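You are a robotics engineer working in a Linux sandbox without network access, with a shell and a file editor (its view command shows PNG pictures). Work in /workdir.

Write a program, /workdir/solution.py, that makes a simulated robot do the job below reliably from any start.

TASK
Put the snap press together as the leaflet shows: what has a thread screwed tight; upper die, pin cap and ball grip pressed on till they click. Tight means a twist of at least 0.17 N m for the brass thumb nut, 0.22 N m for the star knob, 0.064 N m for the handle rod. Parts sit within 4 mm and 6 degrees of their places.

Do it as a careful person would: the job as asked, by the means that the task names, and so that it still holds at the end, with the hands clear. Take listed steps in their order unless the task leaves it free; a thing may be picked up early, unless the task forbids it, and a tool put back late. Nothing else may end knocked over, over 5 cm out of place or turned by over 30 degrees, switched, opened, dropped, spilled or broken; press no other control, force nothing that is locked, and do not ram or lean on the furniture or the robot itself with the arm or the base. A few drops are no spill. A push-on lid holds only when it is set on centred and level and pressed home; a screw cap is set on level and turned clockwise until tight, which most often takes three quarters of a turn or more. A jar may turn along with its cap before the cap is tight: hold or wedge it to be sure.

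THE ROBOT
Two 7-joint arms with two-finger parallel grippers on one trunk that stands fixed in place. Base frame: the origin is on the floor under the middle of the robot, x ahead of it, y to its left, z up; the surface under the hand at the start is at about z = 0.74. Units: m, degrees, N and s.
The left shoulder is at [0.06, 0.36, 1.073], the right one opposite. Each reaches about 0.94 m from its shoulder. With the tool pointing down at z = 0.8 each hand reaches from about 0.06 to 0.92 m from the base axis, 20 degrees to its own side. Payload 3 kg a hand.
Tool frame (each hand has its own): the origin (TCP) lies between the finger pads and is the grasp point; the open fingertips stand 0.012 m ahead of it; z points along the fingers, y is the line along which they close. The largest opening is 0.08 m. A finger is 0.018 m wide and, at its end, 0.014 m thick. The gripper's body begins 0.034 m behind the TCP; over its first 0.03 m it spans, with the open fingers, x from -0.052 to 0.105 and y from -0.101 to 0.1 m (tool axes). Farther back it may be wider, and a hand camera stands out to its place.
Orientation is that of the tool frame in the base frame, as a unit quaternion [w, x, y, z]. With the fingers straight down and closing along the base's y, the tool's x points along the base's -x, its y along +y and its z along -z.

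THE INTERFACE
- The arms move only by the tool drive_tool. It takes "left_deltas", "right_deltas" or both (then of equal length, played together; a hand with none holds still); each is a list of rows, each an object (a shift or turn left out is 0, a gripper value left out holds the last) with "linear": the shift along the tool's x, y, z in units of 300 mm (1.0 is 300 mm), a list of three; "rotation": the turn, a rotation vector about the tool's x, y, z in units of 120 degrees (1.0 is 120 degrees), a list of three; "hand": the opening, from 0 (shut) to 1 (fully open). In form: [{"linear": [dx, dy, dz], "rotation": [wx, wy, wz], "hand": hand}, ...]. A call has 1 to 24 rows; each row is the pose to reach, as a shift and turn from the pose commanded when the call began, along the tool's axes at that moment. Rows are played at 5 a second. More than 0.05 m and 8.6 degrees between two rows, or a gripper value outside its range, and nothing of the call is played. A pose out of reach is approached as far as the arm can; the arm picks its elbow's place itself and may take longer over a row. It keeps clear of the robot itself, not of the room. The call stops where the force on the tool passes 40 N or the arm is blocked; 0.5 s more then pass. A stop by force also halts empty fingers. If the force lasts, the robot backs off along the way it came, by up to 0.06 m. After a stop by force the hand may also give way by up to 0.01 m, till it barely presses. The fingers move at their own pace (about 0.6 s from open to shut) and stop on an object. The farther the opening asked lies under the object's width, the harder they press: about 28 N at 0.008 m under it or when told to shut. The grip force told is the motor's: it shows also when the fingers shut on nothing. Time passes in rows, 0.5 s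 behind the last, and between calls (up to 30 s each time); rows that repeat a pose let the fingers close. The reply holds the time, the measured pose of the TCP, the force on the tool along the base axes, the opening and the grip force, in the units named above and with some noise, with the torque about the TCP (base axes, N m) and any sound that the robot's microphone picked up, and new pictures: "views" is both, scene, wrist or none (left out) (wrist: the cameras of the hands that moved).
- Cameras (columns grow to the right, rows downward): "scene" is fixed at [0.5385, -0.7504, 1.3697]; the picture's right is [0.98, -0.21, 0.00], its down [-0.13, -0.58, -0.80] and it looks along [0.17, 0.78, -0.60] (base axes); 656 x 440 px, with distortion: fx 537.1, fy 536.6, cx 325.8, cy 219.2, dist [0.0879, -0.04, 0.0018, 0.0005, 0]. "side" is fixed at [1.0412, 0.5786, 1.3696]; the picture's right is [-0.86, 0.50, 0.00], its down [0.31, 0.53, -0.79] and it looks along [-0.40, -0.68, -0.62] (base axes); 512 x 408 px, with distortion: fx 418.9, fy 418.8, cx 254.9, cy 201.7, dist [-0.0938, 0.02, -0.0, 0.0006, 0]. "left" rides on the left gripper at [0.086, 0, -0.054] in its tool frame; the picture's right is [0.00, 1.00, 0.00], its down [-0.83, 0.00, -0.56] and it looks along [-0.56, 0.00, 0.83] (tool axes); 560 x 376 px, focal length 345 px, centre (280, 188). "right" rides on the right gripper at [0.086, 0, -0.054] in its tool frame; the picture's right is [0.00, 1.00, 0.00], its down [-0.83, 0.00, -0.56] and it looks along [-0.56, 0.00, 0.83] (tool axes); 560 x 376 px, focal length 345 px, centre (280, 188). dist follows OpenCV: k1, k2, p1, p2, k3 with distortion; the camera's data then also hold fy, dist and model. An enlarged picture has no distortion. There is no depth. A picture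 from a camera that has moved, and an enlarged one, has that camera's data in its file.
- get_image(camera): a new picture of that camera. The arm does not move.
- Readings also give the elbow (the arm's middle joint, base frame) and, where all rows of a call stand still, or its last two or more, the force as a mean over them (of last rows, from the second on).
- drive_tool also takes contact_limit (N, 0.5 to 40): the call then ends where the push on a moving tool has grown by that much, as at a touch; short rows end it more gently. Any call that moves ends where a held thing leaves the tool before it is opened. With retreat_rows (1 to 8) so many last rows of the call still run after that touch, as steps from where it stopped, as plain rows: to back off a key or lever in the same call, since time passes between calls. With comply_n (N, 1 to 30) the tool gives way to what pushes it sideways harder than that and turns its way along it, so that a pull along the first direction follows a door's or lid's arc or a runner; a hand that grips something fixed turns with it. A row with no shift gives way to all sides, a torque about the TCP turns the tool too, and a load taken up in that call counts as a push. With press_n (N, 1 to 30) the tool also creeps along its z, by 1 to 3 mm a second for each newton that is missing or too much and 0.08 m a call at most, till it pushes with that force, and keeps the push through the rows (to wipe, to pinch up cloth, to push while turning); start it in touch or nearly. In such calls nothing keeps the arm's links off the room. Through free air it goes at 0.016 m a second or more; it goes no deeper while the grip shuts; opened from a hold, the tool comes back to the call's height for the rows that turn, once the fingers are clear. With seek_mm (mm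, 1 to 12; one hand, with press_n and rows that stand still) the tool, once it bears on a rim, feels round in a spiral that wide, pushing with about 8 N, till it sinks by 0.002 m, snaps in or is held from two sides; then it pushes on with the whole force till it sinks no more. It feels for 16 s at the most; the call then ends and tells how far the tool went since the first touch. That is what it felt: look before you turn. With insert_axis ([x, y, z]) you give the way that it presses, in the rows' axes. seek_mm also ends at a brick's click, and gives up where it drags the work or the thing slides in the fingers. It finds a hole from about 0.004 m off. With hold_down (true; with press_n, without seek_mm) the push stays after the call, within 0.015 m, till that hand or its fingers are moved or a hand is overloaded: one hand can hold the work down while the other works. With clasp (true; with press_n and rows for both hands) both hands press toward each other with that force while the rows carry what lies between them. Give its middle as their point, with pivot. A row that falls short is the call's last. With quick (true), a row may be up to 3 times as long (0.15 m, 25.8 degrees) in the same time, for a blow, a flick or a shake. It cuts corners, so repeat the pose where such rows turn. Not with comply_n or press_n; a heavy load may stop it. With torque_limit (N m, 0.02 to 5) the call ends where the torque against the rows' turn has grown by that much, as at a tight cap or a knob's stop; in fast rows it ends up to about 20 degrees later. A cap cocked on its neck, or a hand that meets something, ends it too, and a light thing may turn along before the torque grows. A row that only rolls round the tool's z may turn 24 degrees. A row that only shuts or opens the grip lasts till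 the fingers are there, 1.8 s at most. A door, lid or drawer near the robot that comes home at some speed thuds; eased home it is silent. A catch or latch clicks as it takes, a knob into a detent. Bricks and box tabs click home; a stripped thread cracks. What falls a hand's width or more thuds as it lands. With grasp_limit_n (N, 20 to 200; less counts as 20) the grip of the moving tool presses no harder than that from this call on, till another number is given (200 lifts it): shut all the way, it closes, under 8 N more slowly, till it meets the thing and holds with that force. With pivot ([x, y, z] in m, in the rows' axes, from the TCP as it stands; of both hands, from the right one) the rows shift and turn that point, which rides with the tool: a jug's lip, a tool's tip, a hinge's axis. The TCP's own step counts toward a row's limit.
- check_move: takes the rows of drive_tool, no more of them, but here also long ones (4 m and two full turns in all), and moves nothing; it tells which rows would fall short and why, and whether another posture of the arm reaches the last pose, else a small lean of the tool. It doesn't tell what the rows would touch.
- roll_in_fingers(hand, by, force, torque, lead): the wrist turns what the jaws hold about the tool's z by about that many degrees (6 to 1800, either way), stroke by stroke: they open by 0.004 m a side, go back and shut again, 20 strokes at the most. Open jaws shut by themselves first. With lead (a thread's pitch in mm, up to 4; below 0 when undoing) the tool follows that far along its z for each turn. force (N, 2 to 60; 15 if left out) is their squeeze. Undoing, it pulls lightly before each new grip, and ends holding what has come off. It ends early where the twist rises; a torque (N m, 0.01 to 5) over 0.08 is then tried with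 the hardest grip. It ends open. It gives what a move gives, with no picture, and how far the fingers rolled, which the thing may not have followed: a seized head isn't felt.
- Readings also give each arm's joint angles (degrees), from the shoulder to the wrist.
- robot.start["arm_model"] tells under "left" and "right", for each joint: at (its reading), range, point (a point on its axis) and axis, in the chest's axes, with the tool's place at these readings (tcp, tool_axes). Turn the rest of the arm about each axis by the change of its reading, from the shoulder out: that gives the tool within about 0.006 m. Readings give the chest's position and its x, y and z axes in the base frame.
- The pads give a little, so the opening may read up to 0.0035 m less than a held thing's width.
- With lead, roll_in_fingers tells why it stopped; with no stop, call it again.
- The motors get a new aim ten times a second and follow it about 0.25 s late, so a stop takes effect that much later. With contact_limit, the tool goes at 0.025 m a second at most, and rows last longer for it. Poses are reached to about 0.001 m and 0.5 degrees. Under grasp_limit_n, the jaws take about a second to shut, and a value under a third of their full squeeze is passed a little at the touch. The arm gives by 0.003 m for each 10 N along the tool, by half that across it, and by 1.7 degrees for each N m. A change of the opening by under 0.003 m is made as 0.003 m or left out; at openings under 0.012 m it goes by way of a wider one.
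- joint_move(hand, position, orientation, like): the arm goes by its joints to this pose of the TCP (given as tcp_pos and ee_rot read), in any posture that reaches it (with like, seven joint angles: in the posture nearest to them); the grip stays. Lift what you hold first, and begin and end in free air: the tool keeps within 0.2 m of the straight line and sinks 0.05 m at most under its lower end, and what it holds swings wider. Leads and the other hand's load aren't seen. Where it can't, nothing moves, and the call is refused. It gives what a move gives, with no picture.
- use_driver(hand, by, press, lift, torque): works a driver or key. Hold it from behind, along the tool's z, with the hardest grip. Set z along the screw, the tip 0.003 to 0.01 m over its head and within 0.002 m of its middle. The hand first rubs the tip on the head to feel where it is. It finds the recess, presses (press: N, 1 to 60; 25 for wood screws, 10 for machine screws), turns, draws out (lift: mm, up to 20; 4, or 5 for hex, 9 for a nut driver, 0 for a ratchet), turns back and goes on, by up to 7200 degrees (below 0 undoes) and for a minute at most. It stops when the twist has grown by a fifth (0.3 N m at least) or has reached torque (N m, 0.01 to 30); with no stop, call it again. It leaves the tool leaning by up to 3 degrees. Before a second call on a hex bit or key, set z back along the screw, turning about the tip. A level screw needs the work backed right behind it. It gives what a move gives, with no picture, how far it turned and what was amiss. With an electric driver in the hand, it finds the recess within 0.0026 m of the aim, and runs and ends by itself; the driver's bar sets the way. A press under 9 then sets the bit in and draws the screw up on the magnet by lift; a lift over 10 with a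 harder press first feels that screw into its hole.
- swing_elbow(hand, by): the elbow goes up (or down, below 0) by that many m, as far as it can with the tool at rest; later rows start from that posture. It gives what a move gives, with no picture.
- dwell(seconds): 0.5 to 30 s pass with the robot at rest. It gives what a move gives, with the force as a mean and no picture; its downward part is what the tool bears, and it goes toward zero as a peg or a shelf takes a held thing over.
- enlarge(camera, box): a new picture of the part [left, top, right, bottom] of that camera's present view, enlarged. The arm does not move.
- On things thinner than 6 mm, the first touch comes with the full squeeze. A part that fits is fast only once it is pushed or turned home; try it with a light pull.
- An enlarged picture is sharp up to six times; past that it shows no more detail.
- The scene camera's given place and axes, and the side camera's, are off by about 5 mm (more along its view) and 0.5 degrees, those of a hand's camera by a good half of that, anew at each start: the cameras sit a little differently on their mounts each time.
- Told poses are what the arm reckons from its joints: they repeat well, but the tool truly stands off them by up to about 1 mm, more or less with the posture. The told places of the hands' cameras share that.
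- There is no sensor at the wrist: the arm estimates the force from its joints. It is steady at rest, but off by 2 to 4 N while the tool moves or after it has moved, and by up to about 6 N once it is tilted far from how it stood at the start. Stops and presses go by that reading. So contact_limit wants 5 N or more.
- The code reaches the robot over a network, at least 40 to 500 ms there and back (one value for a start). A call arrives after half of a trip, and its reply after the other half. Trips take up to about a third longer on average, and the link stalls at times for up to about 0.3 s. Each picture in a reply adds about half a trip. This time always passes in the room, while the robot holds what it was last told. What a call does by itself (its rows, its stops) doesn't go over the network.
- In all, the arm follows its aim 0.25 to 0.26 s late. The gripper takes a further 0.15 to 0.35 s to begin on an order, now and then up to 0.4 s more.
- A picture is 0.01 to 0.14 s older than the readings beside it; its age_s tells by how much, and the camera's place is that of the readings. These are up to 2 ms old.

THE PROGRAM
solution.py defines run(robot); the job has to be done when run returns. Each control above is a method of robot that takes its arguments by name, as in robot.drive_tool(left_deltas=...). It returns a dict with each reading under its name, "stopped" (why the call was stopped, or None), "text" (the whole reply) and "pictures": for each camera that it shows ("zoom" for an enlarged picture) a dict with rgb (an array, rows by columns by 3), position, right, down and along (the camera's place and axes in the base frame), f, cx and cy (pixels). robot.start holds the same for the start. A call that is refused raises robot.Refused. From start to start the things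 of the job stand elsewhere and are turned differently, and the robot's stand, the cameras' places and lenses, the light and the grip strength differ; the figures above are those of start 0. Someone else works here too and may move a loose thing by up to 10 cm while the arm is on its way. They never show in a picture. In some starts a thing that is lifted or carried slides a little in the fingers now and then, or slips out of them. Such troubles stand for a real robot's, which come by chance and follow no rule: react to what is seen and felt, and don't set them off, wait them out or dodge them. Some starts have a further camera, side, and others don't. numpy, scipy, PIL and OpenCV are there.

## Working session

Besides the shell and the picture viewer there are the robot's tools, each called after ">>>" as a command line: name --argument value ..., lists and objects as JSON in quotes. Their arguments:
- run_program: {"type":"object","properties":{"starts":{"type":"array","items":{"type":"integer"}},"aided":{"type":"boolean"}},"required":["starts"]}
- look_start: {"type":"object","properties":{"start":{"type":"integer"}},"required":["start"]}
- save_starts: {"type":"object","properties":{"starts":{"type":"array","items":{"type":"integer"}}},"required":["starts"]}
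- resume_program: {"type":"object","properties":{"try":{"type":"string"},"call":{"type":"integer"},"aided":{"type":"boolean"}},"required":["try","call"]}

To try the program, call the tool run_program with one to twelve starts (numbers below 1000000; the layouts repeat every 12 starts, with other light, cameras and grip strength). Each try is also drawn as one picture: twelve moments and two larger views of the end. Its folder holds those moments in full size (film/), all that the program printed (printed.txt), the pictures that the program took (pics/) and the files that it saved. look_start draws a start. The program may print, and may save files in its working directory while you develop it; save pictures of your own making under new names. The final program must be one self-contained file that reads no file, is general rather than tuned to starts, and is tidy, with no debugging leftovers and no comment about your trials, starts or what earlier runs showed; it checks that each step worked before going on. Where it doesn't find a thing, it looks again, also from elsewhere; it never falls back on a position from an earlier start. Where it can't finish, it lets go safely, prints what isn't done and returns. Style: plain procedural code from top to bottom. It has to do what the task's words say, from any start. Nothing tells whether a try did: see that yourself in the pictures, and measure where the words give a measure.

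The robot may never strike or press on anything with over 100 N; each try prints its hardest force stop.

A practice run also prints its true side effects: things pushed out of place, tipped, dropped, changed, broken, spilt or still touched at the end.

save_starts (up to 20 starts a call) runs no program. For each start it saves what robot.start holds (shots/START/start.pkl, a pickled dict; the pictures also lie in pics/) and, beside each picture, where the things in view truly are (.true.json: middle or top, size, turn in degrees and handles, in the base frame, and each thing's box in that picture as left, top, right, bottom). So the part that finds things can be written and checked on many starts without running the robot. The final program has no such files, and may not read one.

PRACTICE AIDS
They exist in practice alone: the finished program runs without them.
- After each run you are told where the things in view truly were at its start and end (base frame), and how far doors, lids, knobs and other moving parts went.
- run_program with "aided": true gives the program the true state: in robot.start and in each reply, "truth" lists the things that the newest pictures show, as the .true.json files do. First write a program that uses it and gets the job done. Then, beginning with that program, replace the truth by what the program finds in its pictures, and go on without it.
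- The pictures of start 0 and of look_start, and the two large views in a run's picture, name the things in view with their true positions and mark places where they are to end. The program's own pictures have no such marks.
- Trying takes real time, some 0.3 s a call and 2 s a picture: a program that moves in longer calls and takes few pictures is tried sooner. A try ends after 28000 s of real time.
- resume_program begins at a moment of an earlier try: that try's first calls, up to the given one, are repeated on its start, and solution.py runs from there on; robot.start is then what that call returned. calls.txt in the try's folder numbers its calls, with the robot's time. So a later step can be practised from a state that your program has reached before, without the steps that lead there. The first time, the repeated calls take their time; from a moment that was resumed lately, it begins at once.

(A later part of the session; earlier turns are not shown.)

>>> resume_program --try "022_start97" --call 456 --aided true

```text
start 97: the program ran to its end; ended at 988 s after 1 calls; force stops 0; side effects: sp upper die is still touched; picture: runs/023_start97/film.png
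truly, at the start (base frame, m): press base middle [0.726, -0.009, 0.818], turned -75.0 degrees; die holder middle [0.74, -0.143, 0.75], turned -101.0 degrees; cupped lower die middle [0.844, -0.205, 0.767], turned -91.0 degrees; cloth fence middle [0.598, -0.25, 0.745], turned -102.0 degrees; square spacer middle [0.858, 0.087, 0.757], turned -91.0 degrees; press head middle [0.64, 0.134, 0.787], turned -88.0 degrees; clamp collar middle [0.915, 0.252, 0.744], turned -119.0 degrees; return spring middle [0.793, 0.192, 0.752], turned -62.0 degrees; press ram middle [0.743, 0.285, 0.78], turned -94.0 degrees; lever block middle [0.628, 0.216, 0.758], turned -66.0 degrees; pivot pin middle [0.843, -0.295, 0.772], turned -91.0 degrees; brass thumb nut middle [0.591, -0.042, 0.747], turned -54.0 degrees; brass thumb nut middle [0.582, -0.12, 0.747], turned -84.0 degrees; star knob middle [0.82, 0.3, 0.75], turned -63.0 degrees; brass upper die middle [0.844, -0.25, 0.769], turned -91.0 degrees; pin cap middle [0.68, -0.152, 0.747], turned -69.0 degrees
truly, at the end (base frame, m): press base middle [0.725, -0.008, 0.818], turned -75.0 degrees; die holder middle [0.682, -0.019, 0.771], turned -92.0 degrees; cupped lower die middle [0.682, -0.019, 0.783], turned -51.0 degrees; cloth fence middle [0.713, -0.011, 0.765], turned -76.0 degrees; square spacer middle [0.774, 0.005, 0.822], turned -165.0 degrees; press head middle [0.728, -0.007, 0.887], turned -76.0 degrees; clamp collar middle [0.774, 0.005, 0.879], turned 135.0 degrees; return spring middle [0.682, -0.019, 0.887], turned -33.0 degrees; press ram middle [0.682, -0.018, 0.869], turned 74.0 degrees; lever block middle [0.628, 0.216, 0.758], turned -66.0 degrees; pivot pin middle [0.843, -0.295, 0.772], turned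 -91.0 degrees; brass thumb nut middle [0.7, 0.039, 0.777], turned 37.0 degrees; brass thumb nut middle [0.726, -0.061, 0.777], turned -55.0 degrees; star knob middle [0.774, 0.005, 0.893], turned -102.0 degrees; brass upper die middle [0.568, -0.011, 0.967], turned 38.0 degrees; pin cap middle [0.68, -0.152, 0.747], turned -69.0 degrees
cannot follow its way")
<run_path>.Trouble: the right arm cannot follow its way
```

```bash
cd /workdir; cat src/a_geom.py src/b_parts.py src/c_fit.py
```

```text
"""Assembles the hand snap press in the order of its leaflet.

Lengths are in mm, angles in degrees, poses are 4 x 4 matrices in the robot's base frame.
Parts are found by fitting their drawn outlines to the pictures of the hand cameras.
"""
import functools
import heapq
import itertools
from types import SimpleNamespace

import cv2
import numpy as np
from scipy.spatial import ConvexHull
from scipy.spatial.transform import Rotation

# ---------------------------------------------------------------- poses

X, Y, Z = np.eye(3)


def shift(x=0.0, y=0.0, z=0.0):
    pose = np.eye(4)
    pose[:3, 3] = x, y, z
    return pose


def turn(x=0.0, y=0.0, z=0.0):
    pose = np.eye(4)
    pose[:3, :3] = cv2.Rodrigues(np.radians([x, y, z]))[0]
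    return pose


def inv(pose):
    back = np.eye(4)
    back[:3, :3] = pose[:3, :3].T
    back[:3, 3] = -pose[:3, 3] @ pose[:3, :3]
    return back


def apply(pose, points):
    return np.asarray(points, float) @ pose[:3, :3].T + pose[:3, 3]


def rotvec(pose):
    return Rotation.from_matrix(pose[:3, :3]).as_rotvec(degrees=True)


def norm(vectors):
    return np.linalg.norm(vectors, axis=-1)


def unit(vectors):
    return vectors / np.maximum(norm(vectors), 1e-12)[..., None]


def wrap(angle, period=360):
    return (angle + period / 2) % period - period / 2


def ramp(values, none, full):
    return np.clip((values - none) / (full - none), 0, 1)


def yaw_of(pose):
    return np.degrees(np.arctan2(pose[1, 0], pose[0, 0]))


def angle_between(a, b):
    return np.degrees(np.arctan2(norm(np.cross(a, b)), np.dot(a, b)))


def placed(pose, position):
    """The same orientation at another position."""
    moved = pose.copy()
    moved[:3, 3] = position
    return moved


def swing(a, b):
    """The least turn that takes direction a to direction b."""
    return turn(*(unit(np.cross(a, b)) * angle_between(a, b)))


def blend(a, b, share):
    return placed(a @ turn(*(rotvec(inv(a) @ b) * share)), a[:3, 3] + (b[:3, 3] - a[:3, 3]) * share)


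# ---------------------------------------------------------------- shapes
# A shape is a union of convex pieces, plus rims (of holes) drawn on their faces.

def circle(radius, z, sides=40):
    angles = np.arange(sides) * 2 * np.pi / sides
    return np.c_[radius * np.cos(angles), radius * np.sin(angles), np.full(sides, float(z))]


def square(half, z):
    return np.array([[half, half, z], [-half, half, z], [-half, -half, z], [half, -half, z]], float)


def lathe(*profile, section=circle):
    """Corners of the convex piece with the given (radius, height) sections."""
    return np.vstack([section(radius, z) for radius, z in profile])


def box(xs, ys, zs):
    return np.array(list(itertools.product(xs, ys, zs)), float)


def rounded(xs, ys, radii, z, inset=0.0):
    """A rectangle with round corners; radii go anticlockwise from the +x +y corner."""
    corners = []
    for k, (x, y) in enumerate([(1, 1), (0, 1), (0, 0), (1, 0)]):
        arc = np.radians(np.linspace(90 * k, 90 * k + 90, 7))
        middle = xs[x] + (1 - 2 * x) * radii[k], ys[y] + (1 - 2 * y) * radii[k], z
        corners.append(middle + (radii[k] - inset) * np.c_[np.cos(arc), np.sin(arc), 0 * arc])
    return np.vstack(corners)


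def along_edges(starts, ends, spacing):
    """Points spread evenly along edges, and the edge that each lies on."""
    counts = np.maximum(1, np.round(norm(ends - starts) / spacing)).astype(int)
    edge = np.repeat(np.arange(len(starts)), counts)
    share = (np.arange(len(edge)) - np.repeat(np.cumsum(counts) - counts, counts) + 0.5) / counts[edge]
    return starts[edge] + (ends - starts)[edge] * share[:, None], edge, (norm(ends - starts) / counts)[edge]


def depth_outside(shape, points):
    """About how far each point (in the shape's frame) lies outside it; below 0 is inside."""
    return np.min([(points @ planes[:, :3].T + planes[:, 3]).max(-1) for planes in shape.planes], axis=0)


def make_shape(pieces, rims=(), spacing=1.0):
    """pieces: (tone, corners); rims: (closed line, normal of the face that it lies on)."""
    shape = SimpleNamespace(tones=[tone for tone, _ in pieces], corners=[c for _, c in pieces], planes=[])
    edges = []
    for corners in shape.corners:
        hull = ConvexHull(corners)
        shape.planes.append(hull.equations[np.unique(hull.equations.round(4), axis=0, return_index=True)[1]])
        normals = hull.equations[:, :3]
        for k in range(3):
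            other = hull.neighbors[:, k]
            real = (other > np.arange(len(other))) & ((normals * normals[other]).sum(1) < 0.99999)
            ends = [corners[hull.simplices[real, (k + i) % 3]] for i in (1, 2)]
            edges.append(np.stack(ends + [normals[real], normals[other[real]]], 1))
    solid_edges = sum(len(e) for e in edges)
    for line, normal in rims:
        edges.append(np.stack([line, np.roll(line, 1, 0), 0 * line + normal, 0 * line + normal], 1))
    starts, ends, side_a, side_b = np.vstack(edges).transpose(1, 0, 2)
    points, edge, length = along_edges(starts, ends, spacing)
    tangent, side_a, side_b = unit(ends - starts)[edge], side_a[edge], side_b[edge]
    rim = edge >= solid_edges
    sharp = rim | ((side_a * side_b).sum(1) < np.cos(np.radians(33)))
    around = [np.cos(a) * side_a + np.sin(a) * np.cross(tangent, side_a) for a in np.radians(np.arange(15, 360, 30))]
    filled = sum(depth_outside(shape, points + 0.1 * way) < 0 for way in around)
    keep = rim | ((filled < 12) & ~(sharp & (filled == 6)))     # neither buried nor a flush seam
    shape.points, shape.tangent, shape.length = points[keep], tangent[keep], length[keep]
    shape.side_a, shape.side_b, shape.sharp = side_a[keep], side_b[keep], sharp[keep]
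    every = np.vstack(shape.corners)
    shape.low, shape.high = every.min(0), every.max(0)
    shape.middle = (shape.low + shape.high) / 2
    shape.radius = norm(every - shape.middle).max()
    shape.feelers = shape.points[np.unique((shape.points / 2.5).round(), axis=0, return_index=True)[1]]
    return shape


def gap(these, those, limit):
    """About the least distance between two lists of (shape, pose) bodies, up to a limit."""
    for a, b in itertools.product(these, those):
        if norm(apply(a[1], a[0].middle) - apply(b[1], b[0].middle)) < a[0].radius + b[0].radius + limit:
            for (shape, pose), (other, other_pose) in (a, b), (b, a):
                points = apply(inv(pose) @ other_pose, other.feelers)
                points = points[((points > shape.low - limit) & (points < shape.high + limit)).all(1)]
                if len(points):
                    limit = max(0.0, min(limit, depth_outside(shape, points).min()))
        if limit <= 0:
            break
    return limit


# ---------------------------------------------------------------- the kit
# Each part's frame: origin in the end that goes in first, z pointing out of its seat, x toward the press's back.

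SIDEWAYS = turn(x=90)
RAM_X, COLUMN_X, STUD_X, STUD_Y = -45.0, 50.0, -13.0, 52.0      # on the base
HEAD_X, PIVOT_X, PIVOT_Z = 3.0, -9.1, 82.2                      # the head on the base; the pivot in the head
LEVER_HOLE_X, LEVER_STUD_X = 22.0, -10.0


def peg(radius, bottom, top, low_chamfer=0.0, chamfer=0.0):
    profile = [(radius - low_chamfer, bottom), (radius, bottom + low_chamfer),
               (radius, top - chamfer), (radius - chamfer, top)]
    return lathe(*dict.fromkeys(profile))


def cross_holes(x, half_width, z, radius):
    return [(apply(shift(x, s * half_width, z) @ SIDEWAYS, circle(radius, 0)), s * Y) for s in (-1, 1)]


def make_base():
    fillet = [(3, 0)] + [(16.5 + 3.3 * np.sin(a), 3.3 - 3.3 * np.cos(a)) for a in np.radians([0, 22, 45, 68, 90])]
    plate = np.vstack([rounded((-85, 85), (-85, 85), [14] * 4, z, inset) for z, inset in fillet])
    return make_shape(
        [("green", plate), ("green", peg(17.8, 19.8, 30.8) + RAM_X * X),
         ("green", lathe((24, 19.8), (18, 62.8), section=square) + COLUMN_X * X),
         ("steel", lathe((10, 62.8), (10, 131.8), (8, 133.9), section=square) + COLUMN_X * X),
         ("steel", peg(3.85, 133.9, 155.7, chamfer=1) + COLUMN_X * X)]
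        + [("steel", peg(2.85, 19.8, 41.6, chamfer=0.8) + (STUD_X, y, 0)) for y in (-STUD_Y, STUD_Y)],
        [(circle(9.8, 30.8) + RAM_X * X, Z), (box((-79.6, -68.4), (-35.1, 35.1), (19.8,))[[0, 1, 3, 2]], Z)], 2)


def make_head():
    nose, across = (RAM_X - HEAD_X) * X, (-17.95, 17.95)
    neck = np.vstack([box((-22.9,), across, (0, 34.8)), box((-38,), (-12, 12), (0, 34.8))])
    pieces = [box((-22.9, 65), across, (0, 34.8)), neck, peg(17.9, 0, 34.8) + nose, peg(15.65, 34.8, 37.7) + nose,
              box((-22.9, 3.8), across, (34.8, 69.5)), box((3.8, 7.8), (-17.7, 17.7), (34.8, 87.6)),
              box((-22.9, 3.8), (8.7, 17.95), (69.5, 94.7)), box((-22.9, 3.8), (-17.95, -8.7), (69.5, 94.7))]
    rims = [(circle(13.3, 37.7) + nose, Z), (square(10.15, 34.8) + (COLUMN_X - HEAD_X) * X, Z)]
    return make_shape([("green", p) for p in pieces], rims + cross_holes(PIVOT_X, 17.95, PIVOT_Z, 4.25), 1.2)


def make_lever():
    body = np.vstack([apply(SIDEWAYS, rounded((-33.95, 33.95), (0, 24), [6, 8, 5, 5], y)) for y in (-8, 8)])
    return make_shape([("black", body), ("steel", peg(3.95, 24, 36, chamfer=1) + LEVER_STUD_X * X)],
                      cross_holes(LEVER_HOLE_X, 8, 12, 4.25))


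def make_knob():
    arc = np.radians(np.arange(-30, 31, 7.5))
    edge = np.vstack([[0, 0], (16 + 1.05 * np.cos(6 * arc))[:, None] * np.c_[np.cos(arc), np.sin(arc)]])
    lobe = np.vstack([np.c_[edge, np.full(len(edge), z)] for z in (9.2, 20.5)])
    return make_shape([("black", peg(9, 0, 9.2))] + [("black", apply(turn(z=a), lobe)) for a in range(0, 360, 60)],
                      [(circle(4.3, 20.5), Z)])


def make_spring():
    return make_shape([("steel", lathe((10.4, 0), (11.1, 0.3), (11.4, 1), (11.4, 23), (11.1, 23.7), (10.4, 24)))])


def turned(tone, *pieces, bore=None):
    return make_shape([(tone, p) for p in pieces], [(circle(bore, pieces[-1][:, 2].max()), Z)] if bore else [], 0.7)


SHAPES = {
    "base": make_base(), "head": make_head(), "lever": make_lever(), "knob": make_knob(), "spring": make_spring(),
    "leaflet": make_shape([("paper", np.vstack([box((0, 6), (-210, 210), (0,)), box((145,), (-210, 210), (266,))]))],
                          spacing=4),
    "rack": make_shape([("wood", box((-22, 22), (-95, 95), (0, 25.8)))], spacing=2),
    "fence": make_shape([("steel", box((-10.9, 10.9), (-69.9, 69.9), (0, 9.9)))],
                        [(circle(3.45, 9.9) + y * Y, Z) for y in (-STUD_Y, STUD_Y)]),
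    "spacer": make_shape([("black", lathe((14, 0), (14, 35), section=square))], [(square(11.45, 35), Z)]),
    "holder": turned("steel", peg(9.5, 0, 10.3, low_chamfer=0.9), peg(15, 10.3, 21.4, chamfer=0.45), bore=5.35),
    "nut": turned("brass", peg(7.6, 0, 5.5), peg(12.37, 5.5, 14.2, chamfer=0.4), bore=3.75),
    "collar": turned("steel", peg(16.5, 0, 7.8, chamfer=0.45), bore=5.35),
    "cap": turned("black", peg(8, 0, 14, chamfer=0.5)),
    "ram": make_shape([("steel", peg(12.5, 70, 79.9, chamfer=0.9)), ("steel", peg(7.97, 0, 70, low_chamfer=1.2))],
                      [(circle(4.7, 0), -Z)]),
    "ball": turned("red", lathe(*[(16 * np.cos(a), 13.3 + 16 * np.sin(a)) for a in np.radians(range(-56, 89, 8))])),
    "lower die": turned("black", peg(4, 0, 9, low_chamfer=0.8), peg(8.5, 9, 21, chamfer=0.5)),
    "upper die": turned("brass", peg(3.5, 0, 10, low_chamfer=0.8), peg(6.5, 10, 24, chamfer=2),
                        lathe((2, 24), (1.1, 26))),
    "pin": turned("steel", peg(4, 0, 46, low_chamfer=1.5), peg(8, 46, 56, chamfer=1)),
    "rod": turned("steel", peg(7, 0, 64.8, chamfer=0.5), peg(4, 64.8, 77, chamfer=1)),
}
SHAPES["first nut"] = SHAPES["second nut"] = SHAPES.pop("nut")
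KEYED = {"head": 360, "fence": 180, "lever": 360, "spacer": 90}       # the least turn after which a part fits again
PERIODS = KEYED | {"leaflet": 360, "base": 360, "rack": 360, "knob": 60}    # and after which a thing looks the same
LAID_OUT = {name: np.eye(4) for name in SHAPES} | {"ram": shift(z=79.9) @ turn(y=180)}
RACKED = {"lower die": shift(0, 70, 17), "upper die": shift(0, 25, 16), "pin": shift(0, -20, 4), "rod": shift(0, -70, 4)}

# The hand in its tool frame; the finger is the +y one, shut.
FINGERTIP, PAD_MIDDLE = 12.0, 3.3
PAD = apply(SIDEWAYS, rounded((-8.52, 8.52), (-5.33, FINGERTIP), [3.9, 3.9, 0, 0], 0))
FINGER = make_shape(
    [("black", np.vstack([PAD, PAD + 9.38 * Y])), ("steel", np.vstack([PAD + 9.53 * Y, PAD + 14.34 * Y])),
     ("steel", np.vstack([box((-8.52, 8.52), (8.14, 14.34), (-5.33,)), box((-10.3, 10.3), (17.4, 28.5), (-23,))])),
     ("steel", box((-10.5, 10.5), (12.5, 28.5), (-34, -23)))], spacing=0.5)
HAND = make_shape(
    [("steel", np.vstack([box((-20, 20), (-102, 102), (-34, -100)), circle(32, -108, 12)])),
     ("black", box((-52, -20), (-22, 22), (-86, -42))),
     ("black", apply(shift(95, 0, -65) @ turn(y=-34), box((-14, 14), (-17, 17), (-13, 13)))),
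     ("black", np.vstack([box((28,), (-8, 8), (-103, -90)), box((85,), (-8, 8), (-78, -64))])),
     ("steel", box((-25, 25), (-100, 100), (-150, -100))),
     ("steel", np.vstack([circle(48, z, 12) for z in (-108, -270)]))], spacing=4)
# The forearm: origin in the wrist, z toward the elbow, y along the wrist's hinge toward the side that bulges.
FOREARM = make_shape(
    [("steel", apply(SIDEWAYS, np.vstack([circle(50, 56, 12), circle(50, -110, 12), circle(40, -131, 12)]))),
     ("steel", np.vstack([circle(35, 0, 12) + 95 * Y, circle(58, 200, 12)])),
     ("steel", np.vstack([circle(58, z, 12) for z in (200, 330)]))], spacing=12)


def fingers(tool, width):
    return [(FINGER, tool @ turn(z=a) @ shift(y=width / 2)) for a in (0, 180)]


# ---------------------------------------------------------------- outlines in pictures

def camera_pose(view):
    return view.told @ MOUNT[view.hand]


def project(view, points, camera=None):
    local = apply(inv(camera_pose(view) if camera is None else camera), points)
    return local[..., :2] / np.maximum(local[..., 2:], 1.0) * view.f + view.centre


def in_frame(view, pixels, margin=3):
    height, width = view.image.shape[:2]
    return ((pixels >= margin) & (pixels <= (width - 1 - margin, height - 1 - margin))).all(-1)


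def sample(image, pixels):
    """Image values at an (n, m, 2) array of pixel positions."""
    return cv2.remap(image, pixels.astype(np.float32), None, cv2.INTER_LINEAR)


def hidden(points, eye, bodies):
    """Which points cannot be seen from the eye because one of the (shape, pose) bodies is in the way."""
    covered = np.zeros(len(points), bool)
    for shape, pose in bodies:
        local, source = apply(inv(pose), points), apply(inv(pose), eye)
        way = unit(source - local)
        for corners, planes in zip(shape.corners, shape.planes):
            middle = corners.mean(0)
            near = np.flatnonzero(~covered & (norm(np.cross(middle - local, way)) < norm(corners - middle).max()))
            height = local[near] @ planes[:, :3].T + planes[:, 3] + 0.05
            rate = way[near] @ planes[:, :3].T + 1e-9
            reach = -height / rate
            enter = np.where(rate < 0, reach, 0).max(1, initial=0)
            leave = np.where(rate > 0, reach, np.inf).min(1)
            covered[near] = (enter < leave) & (enter < norm(source - local[near]))
    return covered


def outline(view, shape, pose, others=(), most=400):
    """The shape's visible edge points (in its frame), their pixels and the edges' normals in the picture."""
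    eye = camera_pose(view)[:3, 3]
    sight = unit(apply(inv(pose), eye) - shape.points)
    face_a, face_b = (sight * shape.side_a).sum(1), (sight * shape.side_b).sum(1)
    shown = np.flatnonzero((face_a * face_b < 0) | (shape.sharp & (np.minimum(face_a, face_b) > 0.08)))
    points = apply(pose, shape.points[shown])
    pixels = project(view, points)
    run = project(view, points + 0.1 * shape.tangent[shown] @ pose[:3, :3].T) - pixels
    drawn = np.cumsum(norm(run) * 10 * shape.length[shown] * in_frame(view, pixels))
    pick = np.flatnonzero(np.diff(np.floor(drawn / max(1.5, drawn[-1] / most)), prepend=0))
    pick = pick[~hidden(points[pick], eye, [(shape, pose), *others, *view.blockers])]
    return shape.points[shown[pick]], pixels[pick], unit(run[pick]) @ [[0, 1], [-1, 0]]


def prepare(view, rgb):
    """Gives the view its colour gradients and a field that tells how clearly an edge runs in which direction."""
    view.image = rgb.astype(np.float32)
    grey = view.image.mean(2, keepdims=True)
    smooth = cv2.GaussianBlur(grey + 1.5 * (view.image - grey), (0, 0), 0.9)
    level = cv2.GaussianBlur(grey, (0, 0), 8)[..., None] + 30
    view.dx, view.dy = (cv2.Sobel(smooth, cv2.CV_32F, i, 1 - i, scale=0.125) / level for i in (1, 0))
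    xx, xy, yy = ((a * b).sum(2) for a, b in ((view.dx, view.dx), (view.dx, view.dy), (view.dy, view.dy)))
    view.grain = max(0.003, float(np.sqrt(np.percentile(xx + yy, 40))))
    view.field = np.dstack([xx - yy, 2 * xy]) / (xx + yy + (3.5 * view.grain) ** 2)[..., None]


def doubled(normals):
    return np.stack([normals[..., 0] ** 2 - normals[..., 1] ** 2, 2 * normals[..., 0] * normals[..., 1]], -1)


def edges_across(view, pixels, normals, reach):
    """Offsets and strengths of the picture's edges along each normal; the strength is 0 where there is none."""
    steps = np.arange(-reach - 1, reach + 2)
    line = pixels[:, None] + steps[:, None] * normals[:, None]
    side = (normals @ [[0, 1], [-1, 0]])[:, None]
    dx, dy = (sum(sample(g, line + k * side) for k in (-2, 0, 2)) / 3 for g in (view.dx, view.dy))
    nx, ny = normals[:, None, None, 0], normals[:, None, None, 1]
    across, along = norm(dx * nx + dy * ny), norm(dy * nx - dx * ny)[:, 1:-1]
    before, here, after = across[:, :-2], across[:, 1:-1], across[:, 2:]
    peak = (here > before) & (here >= after) & (here > 1.6 * view.grain) & (here > 2 * along)
    offsets = steps[1:-1] + np.where(peak, 0.5 * (before - after) / np.minimum(before - 2 * here + after, -1e-9), 0)
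    return offsets, peak * here / (here + 5 * view.grain)


def fit(sights, pose, spread, axes=np.eye(3), pivot=None):
    """Fits a rigid group of shapes to pictures; gives its pose and the share of its outline that was seen.

    sights: (view, frame that the pose is given in, [(shape, pose in the group)], other bodies in the base frame).
    spread: how far the pose may be off, as three shifts along and three turns about the axes through the pivot.
    """
    spread = np.maximum(spread, 1e-3)
    shape, local = sights[0][2][0]
    centre = shift(*(apply(pose @ local, shape.middle) if pivot is None else pivot))
    centre[:3, :3] = axes

    def changed(change):
        return centre @ shift(*change[:3]) @ turn(*change[3:]) @ inv(centre) @ pose

    def outlines(change, most):
        """For each view: outline pixels, their normals, how they move with the change, and pixels per mm."""
        found, now = [], changed(change)
        for view, frame, members, others in sights:
            bodies = [(shape, frame @ now @ local) for shape, local in members]
            seen = [outline(view, *body, bodies[:k] + bodies[k + 1:] + others, most) for k, body in enumerate(bodies)]
            points = np.vstack([apply(local, s[0]) for (_, local), s in zip(members, seen)])
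            if len(points) >= 10:
                pixels, normals = (np.vstack([s[k] for s in seen]) for k in (1, 2))
                moves = [project(view, apply(frame @ changed(change + d), points)) - pixels for d in np.eye(6) * 0.01]
                scale = view.f / norm(apply(frame @ now, points.mean(0)) - view.told[:3, 3])
                found.append((view, pixels, normals, np.stack(moves) / 0.01, scale))
        return found

    def search(found):
        """The likeliest changes, by drawing ever closer round the best ones."""
        draw = np.random.default_rng(0)
        blur = max(norm(np.einsum("knd,nd,k->nk", m, n, spread)).mean() for _, _, n, m, _ in found) / 7
        best, width = np.zeros((1, 6)), 1.2
        while True:
            tries = best[draw.integers(len(best), size=1500)] + draw.normal(size=(1500, 6)) * spread * width
            tries = np.vstack([best, tries])
            score = 0
            for view, pixels, normals, moves, _ in found:
                field = cv2.GaussianBlur(view.field, (0, 0), max(blur, 0.7))
                there = pixels.astype(np.float32) + np.tensordot(tries.astype(np.float32), moves.astype(np.float32), 1)
                score = score + np.tensordot(sample(field, there), doubled(normals).astype(np.float32), 2)
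            order = np.argsort(-score * np.exp(-0.008 * ((tries / spread) ** 2).sum(1)))
            best = tries[order[:40]]
            if blur < 1.5:
                return best[0]
            blur, width = blur * 0.45, width * 0.4

    def refine(change, tolerance):
        edges = []
        for view, pixels, normals, moves, scale in outlines(change, 400):
            edges.append((np.einsum("knd,nd->nk", moves, normals), max(1.0, 0.15 * scale),
                          *edges_across(view, pixels, normals, int(3 * tolerance * max(1.0, 0.15 * scale)) + 1)))
        step, shares = np.zeros(6), [[0.0]]
        for _ in range(8 if edges else 0):
            matrix, vector, shares = np.diag(spread ** -2.0), -change / spread ** 2, []
            for rates, fuzz, offsets, strength in edges:
                closeness = np.exp(-0.5 * ((offsets - (rates @ step)[:, None]) / (tolerance * fuzz)) ** 2)
                total = (strength * closeness).sum(1)
                weight = total / (total + 0.1) / (tolerance * fuzz) ** 2 / 4
                matrix = matrix + rates.T @ (rates * weight[:, None])
                vector = vector + rates.T @ (weight * (strength * closeness * offsets).sum(1) / (total + 1e-9))
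                shares.append(((strength > 0) * closeness).max(1))
            step = np.linalg.solve(matrix, vector)
        return change + step, np.concatenate(shares).mean()

    found = outlines(np.zeros(6), 150)
    if not found:
        return pose, 0.0
    change = search(found)
    for tolerance in (2.0, 1.2, 0.8):
        change, seen = refine(change, tolerance)
    return changed(change), seen
```

```bash
cd /workdir; cat src/d_arm.py src/e_find.py
```

```text
# ---------------------------------------------------------------- moving the arms

HANDS = ("left", "right")
SIDE = {"left": 1, "right": -1}
OTHER = {"left": "right", "right": "left"}
DOWN = turn(y=180)
CAMERA = shift(86.2, 0, -54.35) @ turn(y=-34.2) @ turn(z=90)    # where it is told to be on the tool
MOUNT = {}      # hand -> the camera's true pose in its told one
ARMS = {}       # hand -> readings, and the commanded pose as aim
JOB = SimpleNamespace()


class Trouble(Exception):
    """A step did not work."""


def read(reply):
    for hand, arm in ARMS.items():
        if hand + "_tcp_pos" in reply:
            arm.pose = shift(*(1000 * np.array(reply[hand + "_tcp_pos"]) + arm.bias))
            arm.pose[:3, :3] = Rotation.from_quat(np.roll(reply[hand + "_ee_rot"], -1)).as_matrix()
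            arm.width = 1000 * reply[hand + "_gripper_width"]
            arm.force, arm.torque = np.array(reply[hand + "_force"]), np.array(reply[hand + "_wrist_torque"])
    return reply


def told_pose(picture):
    pose = shift(*(1000 * np.asarray(picture["position"])))
    pose[:3, :3] = Rotation.from_matrix(np.c_[picture["right"], picture["down"], picture["along"]]).as_matrix()
    return pose


def wake(robot):
    JOB.robot, JOB.table, JOB.in_rack = robot, 740.0, list(RACKED)
    for hand in HANDS:
        picture = robot.start["pictures"][hand]
        tool = told_pose(picture) @ inv(CAMERA)
        shoulder = np.add(robot.start["chest position"], robot.start["arm_model"][hand]["point"][0])
        ARMS[hand] = SimpleNamespace(bias=tool[:3, 3] - 1000 * np.array(robot.start[hand + "_tcp_pos"]),
                                     aim=tool, doubt=0.0, shoulder=1000 * shoulder, holds=None, grip=None,
                                     f=picture["f"], size=np.array(picture["rgb"].shape[1::-1]))
        MOUNT[hand] = np.eye(4)
    read(robot.start)


def as_rows(hand, path):
    rows, turned = [], np.zeros(3)
    for step in inv(ARMS[hand].aim) @ path:
        either = np.array([rotvec(step), rotvec(step) - 360 * unit(rotvec(step))])
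        turned = either[norm(either - turned).argmin()]
        rows.append({"linear": (step[:3, 3] / 300).tolist(), "rotation": (turned / 120).tolist()})
    return rows


def play(poses, openings=None, **options):
    """One call of drive_tool: poses maps a hand to its rows' poses, openings (one a row) go to the first hand."""
    rows = {hand + "_deltas": as_rows(hand, path) for hand, path in poses.items()}
    for row, opening in zip(next(iter(rows.values())), openings or []):
        row["hand"] = float(np.clip(opening / 80, 0, 1))
    reply = read(JOB.robot.drive_tool(**rows, **options))
    for hand, path in poses.items():
        arm = ARMS[hand]
        if "on the row's line" in reply["text"]:
            line = unit(path[-1][:3, 3] - arm.aim[:3, 3])
            arm.aim, arm.doubt = shift(*(line * (line @ (arm.pose - arm.aim)[:3, 3]))) @ arm.aim, arm.doubt + 0.5
        elif reply["stopped"] or "press_n" in options:
            arm.aim, arm.doubt = arm.pose, 5.0
        else:
            arm.aim = path[-1]
    return reply


def settle(hand):
    """In free air the tool is at its aim but for friction, so its reading mends an aim that a stop left in doubt."""
    arm = ARMS[hand]
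    arm.doubt = (arm.doubt + 0.03) / (arm.doubt + 1.03)
    arm.aim = blend(arm.aim, arm.pose, arm.doubt)


def rows_along(start, waypoints, pace):
    """Poses through the waypoints, at most pace apart, that start and end softly and keep to sharp corners."""
    corners = [start, *waypoints]
    shifts = np.diff([pose[:3, 3] for pose in corners], axis=0)
    turns = np.array([norm(rotvec(inv(a) @ b)) for a, b in zip(corners, corners[1:])])
    clock = np.r_[0, np.cumsum(np.maximum(norm(shifts) / pace, turns / 8.3) + 1e-6)]
    moving = np.flatnonzero(norm(shifts) > 0.01)
    stops = [0, *(clock[k] for j, k in zip(moving, moving[1:]) if angle_between(shifts[j], shifts[k]) > 35), clock[-1]]
    poses = []
    for begin, end in zip(stops, stops[1:]):
        soft = int(end - begin > 0.6 and pace > 8)
        weights = np.cumsum([0.5] * soft + [1] * max(1 - soft, int(np.ceil(end - begin - 0.9 * soft))) + [0.4] * soft)
        for moment in begin + (end - begin) * weights / weights[-1]:
            k = min(np.searchsorted(clock, moment), len(clock) - 1)
            poses.append(blend(corners[k - 1], corners[k], ramp(moment, clock[k - 1], clock[k])))
    return poses


def move_both(routes, opening=None, pace=45.0, rest=0, **options):
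    """Moves hands along their routes together, then rests for some rows; stops at the first stop."""
    paths = {hand: rows_along(ARMS[hand].aim, route, pace) for hand, route in routes.items()}
    count = max(map(len, paths.values())) + rest
    for first in range(0, count, 24):
        rows = range(first, min(first + 24, count))
        reply = play({hand: [path[min(k, len(path) - 1)] for k in rows] for hand, path in paths.items()},
                     None if opening is None else [opening] * len(rows), **options)
        if reply["stopped"]:
            break
    return reply


def move(hand, *route, **options):
    return move_both({hand: route}, **options)


def blank_view(hand):
    """The geometry of the hand camera's whole picture."""
    return SimpleNamespace(hand=hand, told=ARMS[hand].pose @ CAMERA, f=ARMS[hand].f, centre=ARMS[hand].size / 2)


def view_of(hand, picture):
    told, other = told_pose(picture), ARMS[OTHER[hand]]
    view = SimpleNamespace(hand=hand, told=told, tool=told @ inv(CAMERA), width=ARMS[hand].width, f=picture["f"],
                           centre=np.array([picture["cx"], picture["cy"]]) - 0.5)
    view.blockers = fingers(view.tool, view.width) + fingers(other.pose, other.width) + [(HAND, other.pose)]
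    prepare(view, picture["rgb"])
    return view


def photograph(hand, points=None):
    """A new view from the hand's camera, enlarged round the given points."""
    if points is None:
        return view_of(hand, JOB.robot.get_image(camera=hand)["pictures"][hand])
    size = ARMS[hand].size
    pixels = np.clip(project(blank_view(hand), points), 0, size)
    half = size / 2 * np.clip((np.ptp(pixels, axis=0) / size).max(), 1 / 6, 1)
    middle = np.clip((pixels.min(0) + pixels.max(0)) / 2, half, size - half)
    frame = np.round(np.r_[middle - half, middle + half]).astype(int).tolist()
    return view_of(hand, JOB.robot.enlarge(camera=hand, box=frame)["pictures"]["zoom"])


# ---------------------------------------------------------------- finding things

POSES = {}          # name -> where the thing was last seen or put
FITTED = ["base"]   # what belongs to the press by now
LARGE = ("leaflet", "base", "rack", "head", "fence")


def bodies(*but):
    """Every known thing but the named ones, as (shape, pose)."""
    held = {arm.holds: arm.pose @ arm.grip for arm in ARMS.values() if arm.holds}
    return [(SHAPES[name], pose) for name, pose in {**POSES, **held}.items() if name not in but]


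def calibrate(hand, views):
    """Finds how the camera sits on its mount from where its own fingers show."""
    sights = [(SimpleNamespace(**{**vars(view), "blockers": []}), view.tool, fingers(np.eye(4), view.width), [])
              for view in views if view.hand == hand]
    MOUNT[hand] = np.eye(4)
    fits = [fit(sights, shift(*(depth * CAMERA[:3, 2])), [2.5, 2.5, 2.5, 0.25, 0.08, 0.25], pivot=(0, 0, 0))
            for depth in (-12, -6, 0, 6, 12)]
    error, seen = max(fits, key=lambda found: found[1])
    if seen < 0.5:
        raise Trouble(f"the {hand} camera does not show its fingers")
    MOUNT[hand] = inv(CAMERA) @ inv(error) @ CAMERA


def match_cameras(views):
    """Turns each camera a little about its fingers, until both see the large things in the same places."""
    names = [name for name in LARGE[1:] if name in POSES]
    for hand in HANDS:
        sights = [(view, view.tool, [(SHAPES[name], inv(view.tool) @ POSES[name]) for name in names], [])
                  for view in views if view.hand == hand]
        error, _ = fit(sights, np.eye(4), [0.02, 0.02, 0.02, 0.3, 0.3, 0.03], pivot=(0, 0, 0))
        MOUNT[hand] = inv(CAMERA) @ inv(placed(error, 0)) @ CAMERA @ MOUNT[hand]


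def tone_maps(view):
    """How well each pixel suits each material, judged against the table's colour."""
    colour = np.log(cv2.GaussianBlur(view.image, (0, 0), 1) + 8)
    warm = colour[..., 0] - colour[..., 2]
    colour -= np.median(colour[warm > np.percentile(warm, 40)], axis=0)
    light, red, blue = colour.mean(2), colour[..., 0] - colour[..., 1], colour[..., 2] - colour[..., 1]
    grey, glare = ramp(np.minimum(-red, blue), 0.04, 0.12), ramp(light, 0.4, 0.65)
    maps = {"green": ramp(-red - np.abs(blue), 0.12, 0.28) * (1 - glare), "red": ramp(red, 0.25, 0.5),
            "wood": ramp(-blue, 0.02, 0.1), "paper": grey * ramp(light, -0.2, 0.2),
            "table": ramp(np.maximum(abs(red), abs(blue - 0.03) + 0.03), 0.16, 0.09)}
    maps["brass"] = np.maximum(ramp(-blue, 0.12, 0.4), 0.6 * glare)
    plain = (1 - maps["green"]) * (1 - maps["red"]) * ramp(blue, -0.35, -0.15)
    edgy = ramp(cv2.GaussianBlur(norm(view.field), (0, 0), 3), 0.15, 0.5)
    maps["steel"] = plain * np.maximum(grey, 0.7 * edgy) * ramp(light, -1.2, -0.7)
    maps["black"] = plain * np.maximum(ramp(-light, 0.45, 0.9), grey * ramp(light, 1.2, -0.5))
    return maps


def uncovered(view, covering):
    """1 where the picture shows none of the bodies."""
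    mask = np.ones(view.image.shape[:2], np.float32)
    for shape, pose in covering:
        for corners in shape.corners:
            points = apply(pose, corners)
            if apply(inv(view.told), points)[:, 2].min() > 20:
                cv2.fillConvexPoly(mask, cv2.convexHull(project(view, points).round().astype(np.int32)), 0)
    return cv2.erode(mask, np.ones((5, 5)))


def probes(name, rest):
    """Points inside a thing that rests in this pose, and points on the table round it."""
    shape = SHAPES[name]
    corners = apply(rest, np.vstack(shape.corners))
    cloud = np.random.default_rng(0).uniform(corners.min(0) - (16, 16, 0), corners.max(0) + (16, 16, 0), (20000, 3))
    depth, count = depth_outside(shape, apply(inv(rest), cloud)), int(30 + shape.radius / 2)
    return cloud[depth < 0][:count], cloud[(depth > 8) & (depth < 16) & (cloud[:, 2] < 10)][:30]


def tone_share(tone, spots, views):
    """For each row of points, the share that has this tone, of those that are in sight."""
    layers = (np.dstack([view.tones[tone] * view.free, view.free]).astype(np.float32) for view in views)
    suits, count = sum(sample(layer, project(view, spots)).mean(1) for view, layer in zip(views, layers)).T
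    return suits / (count + 0.25)


def members_of(name):
    """The thing's shape, and for the rack those of the parts that still stand in it."""
    standing = [(SHAPES[part], RACKED[part]) for part in JOB.in_rack if name == "rack"]
    return [(SHAPES[name], np.eye(4))] + standing


def candidates(name, rest, views):
    """The likeliest poses of a thing that rests that way up on the table, each with its merit."""
    shape, clouds = SHAPES[name], probes(name, rest)

    def tone_score(yaw, positions):
        inside, around = (positions[:, None] + apply(turn(z=yaw), cloud) for cloud in clouds)
        return tone_share(shape.tones[0], inside, views) * (0.2 + 0.8 * tone_share("table", around, views))

    ends = (0, 180) if name in ("rack", "lever") else (0,)      # these look much the same either way round
    period = PERIODS.get(name, 1) / len(ends)
    step = np.clip(shape.radius / 6, 4, 16)
    grid = np.mgrid[450:1100:step, -520:560:step, JOB.table:JOB.table + 1].reshape(3, -1).T
    core = (grid + (0, 0, min(apply(rest, shape.corners[0])[:, 2].mean(), 20)))[:, None]
    hint = np.concatenate([tone_share(shape.tones[0], part, views) for part in np.array_split(core, 4)])
    grid = grid[np.argsort(-hint)[:np.clip((hint > 0.2).sum(), 1, 2500)]]
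    yaws = np.arange(0, period, 15.0) if name != "leaflet" else np.arange(-42.0, 43, 6)
    scores = np.array([tone_score(yaw, grid) for yaw in yaws])
    members = [(member, rest @ local) for member, local in members_of(name)]
    sights = [(view, np.eye(4), members, bodies(name)) for view in views]
    found, floor = [], max(0.1, 0.3 * scores.max())
    while len(found) < len(ends) * (4 if name in LARGE else 6) and scores.max() > floor:
        k, spot = np.unravel_index(scores.argmax(), scores.shape)
        alike = (abs(wrap(yaws - yaws[k], period)) < 50)[:, None]
        scores[alike & (norm(grid - grid[spot]) < max(15, 0.5 * shape.radius))] = 0
        rough, _ = fit(sights, shift(*grid[spot]) @ turn(z=yaws[k]), [step, step, 1, 0, 0, 9 * (period > 1)])
        for end in ends:
            pose, seen = fit(sights, rough @ turn(z=end), [step / 2, step / 2, 1.5, 0, 0, 3 * (period > 1)])
            tone = tone_score(yaw_of(pose), pose[None, :3, 3])[0]
            found.append((seen * tone ** (0.2 if name == "rack" else 0.5), name, placed(pose, [*pose[:2, 3], JOB.table]) @ rest))
    return found


def detect(names, views):
    """Finds the named things, large and clear ones first; where several claim a spot, the best fit gets it."""
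    for view in views:
        view.tones = tone_maps(view)
    for batch, least in [([name], 0.38 if name == "rack" else 0.25) for name in LARGE] + [(names, 0.45), (names, 0.38), (names, 0.3)]:
        for view in views:
            view.free = uncovered(view, view.blockers + bodies())
        claims = [claim for name in batch if name in names and name not in {*POSES, *JOB.in_rack}
                  for claim in candidates(name, LAID_OUT[name], views)]
        for merit, name, pose in sorted(claims, key=lambda claim: -claim[0]):
            core = apply(pose, SHAPES[name].corners[0].mean(0))
            taken = any(depth_outside(shape, apply(inv(other), core)) < 6 for shape, other in bodies())
            note("claim", name, round(merit, 2), pose[:2, 3], round(yaw_of(pose)), taken)
            if name not in POSES and merit > least and not taken:
                POSES[name] = pose
                POSES.update({part: pose @ RACKED[part] for part in JOB.in_rack if name == "rack"})
```

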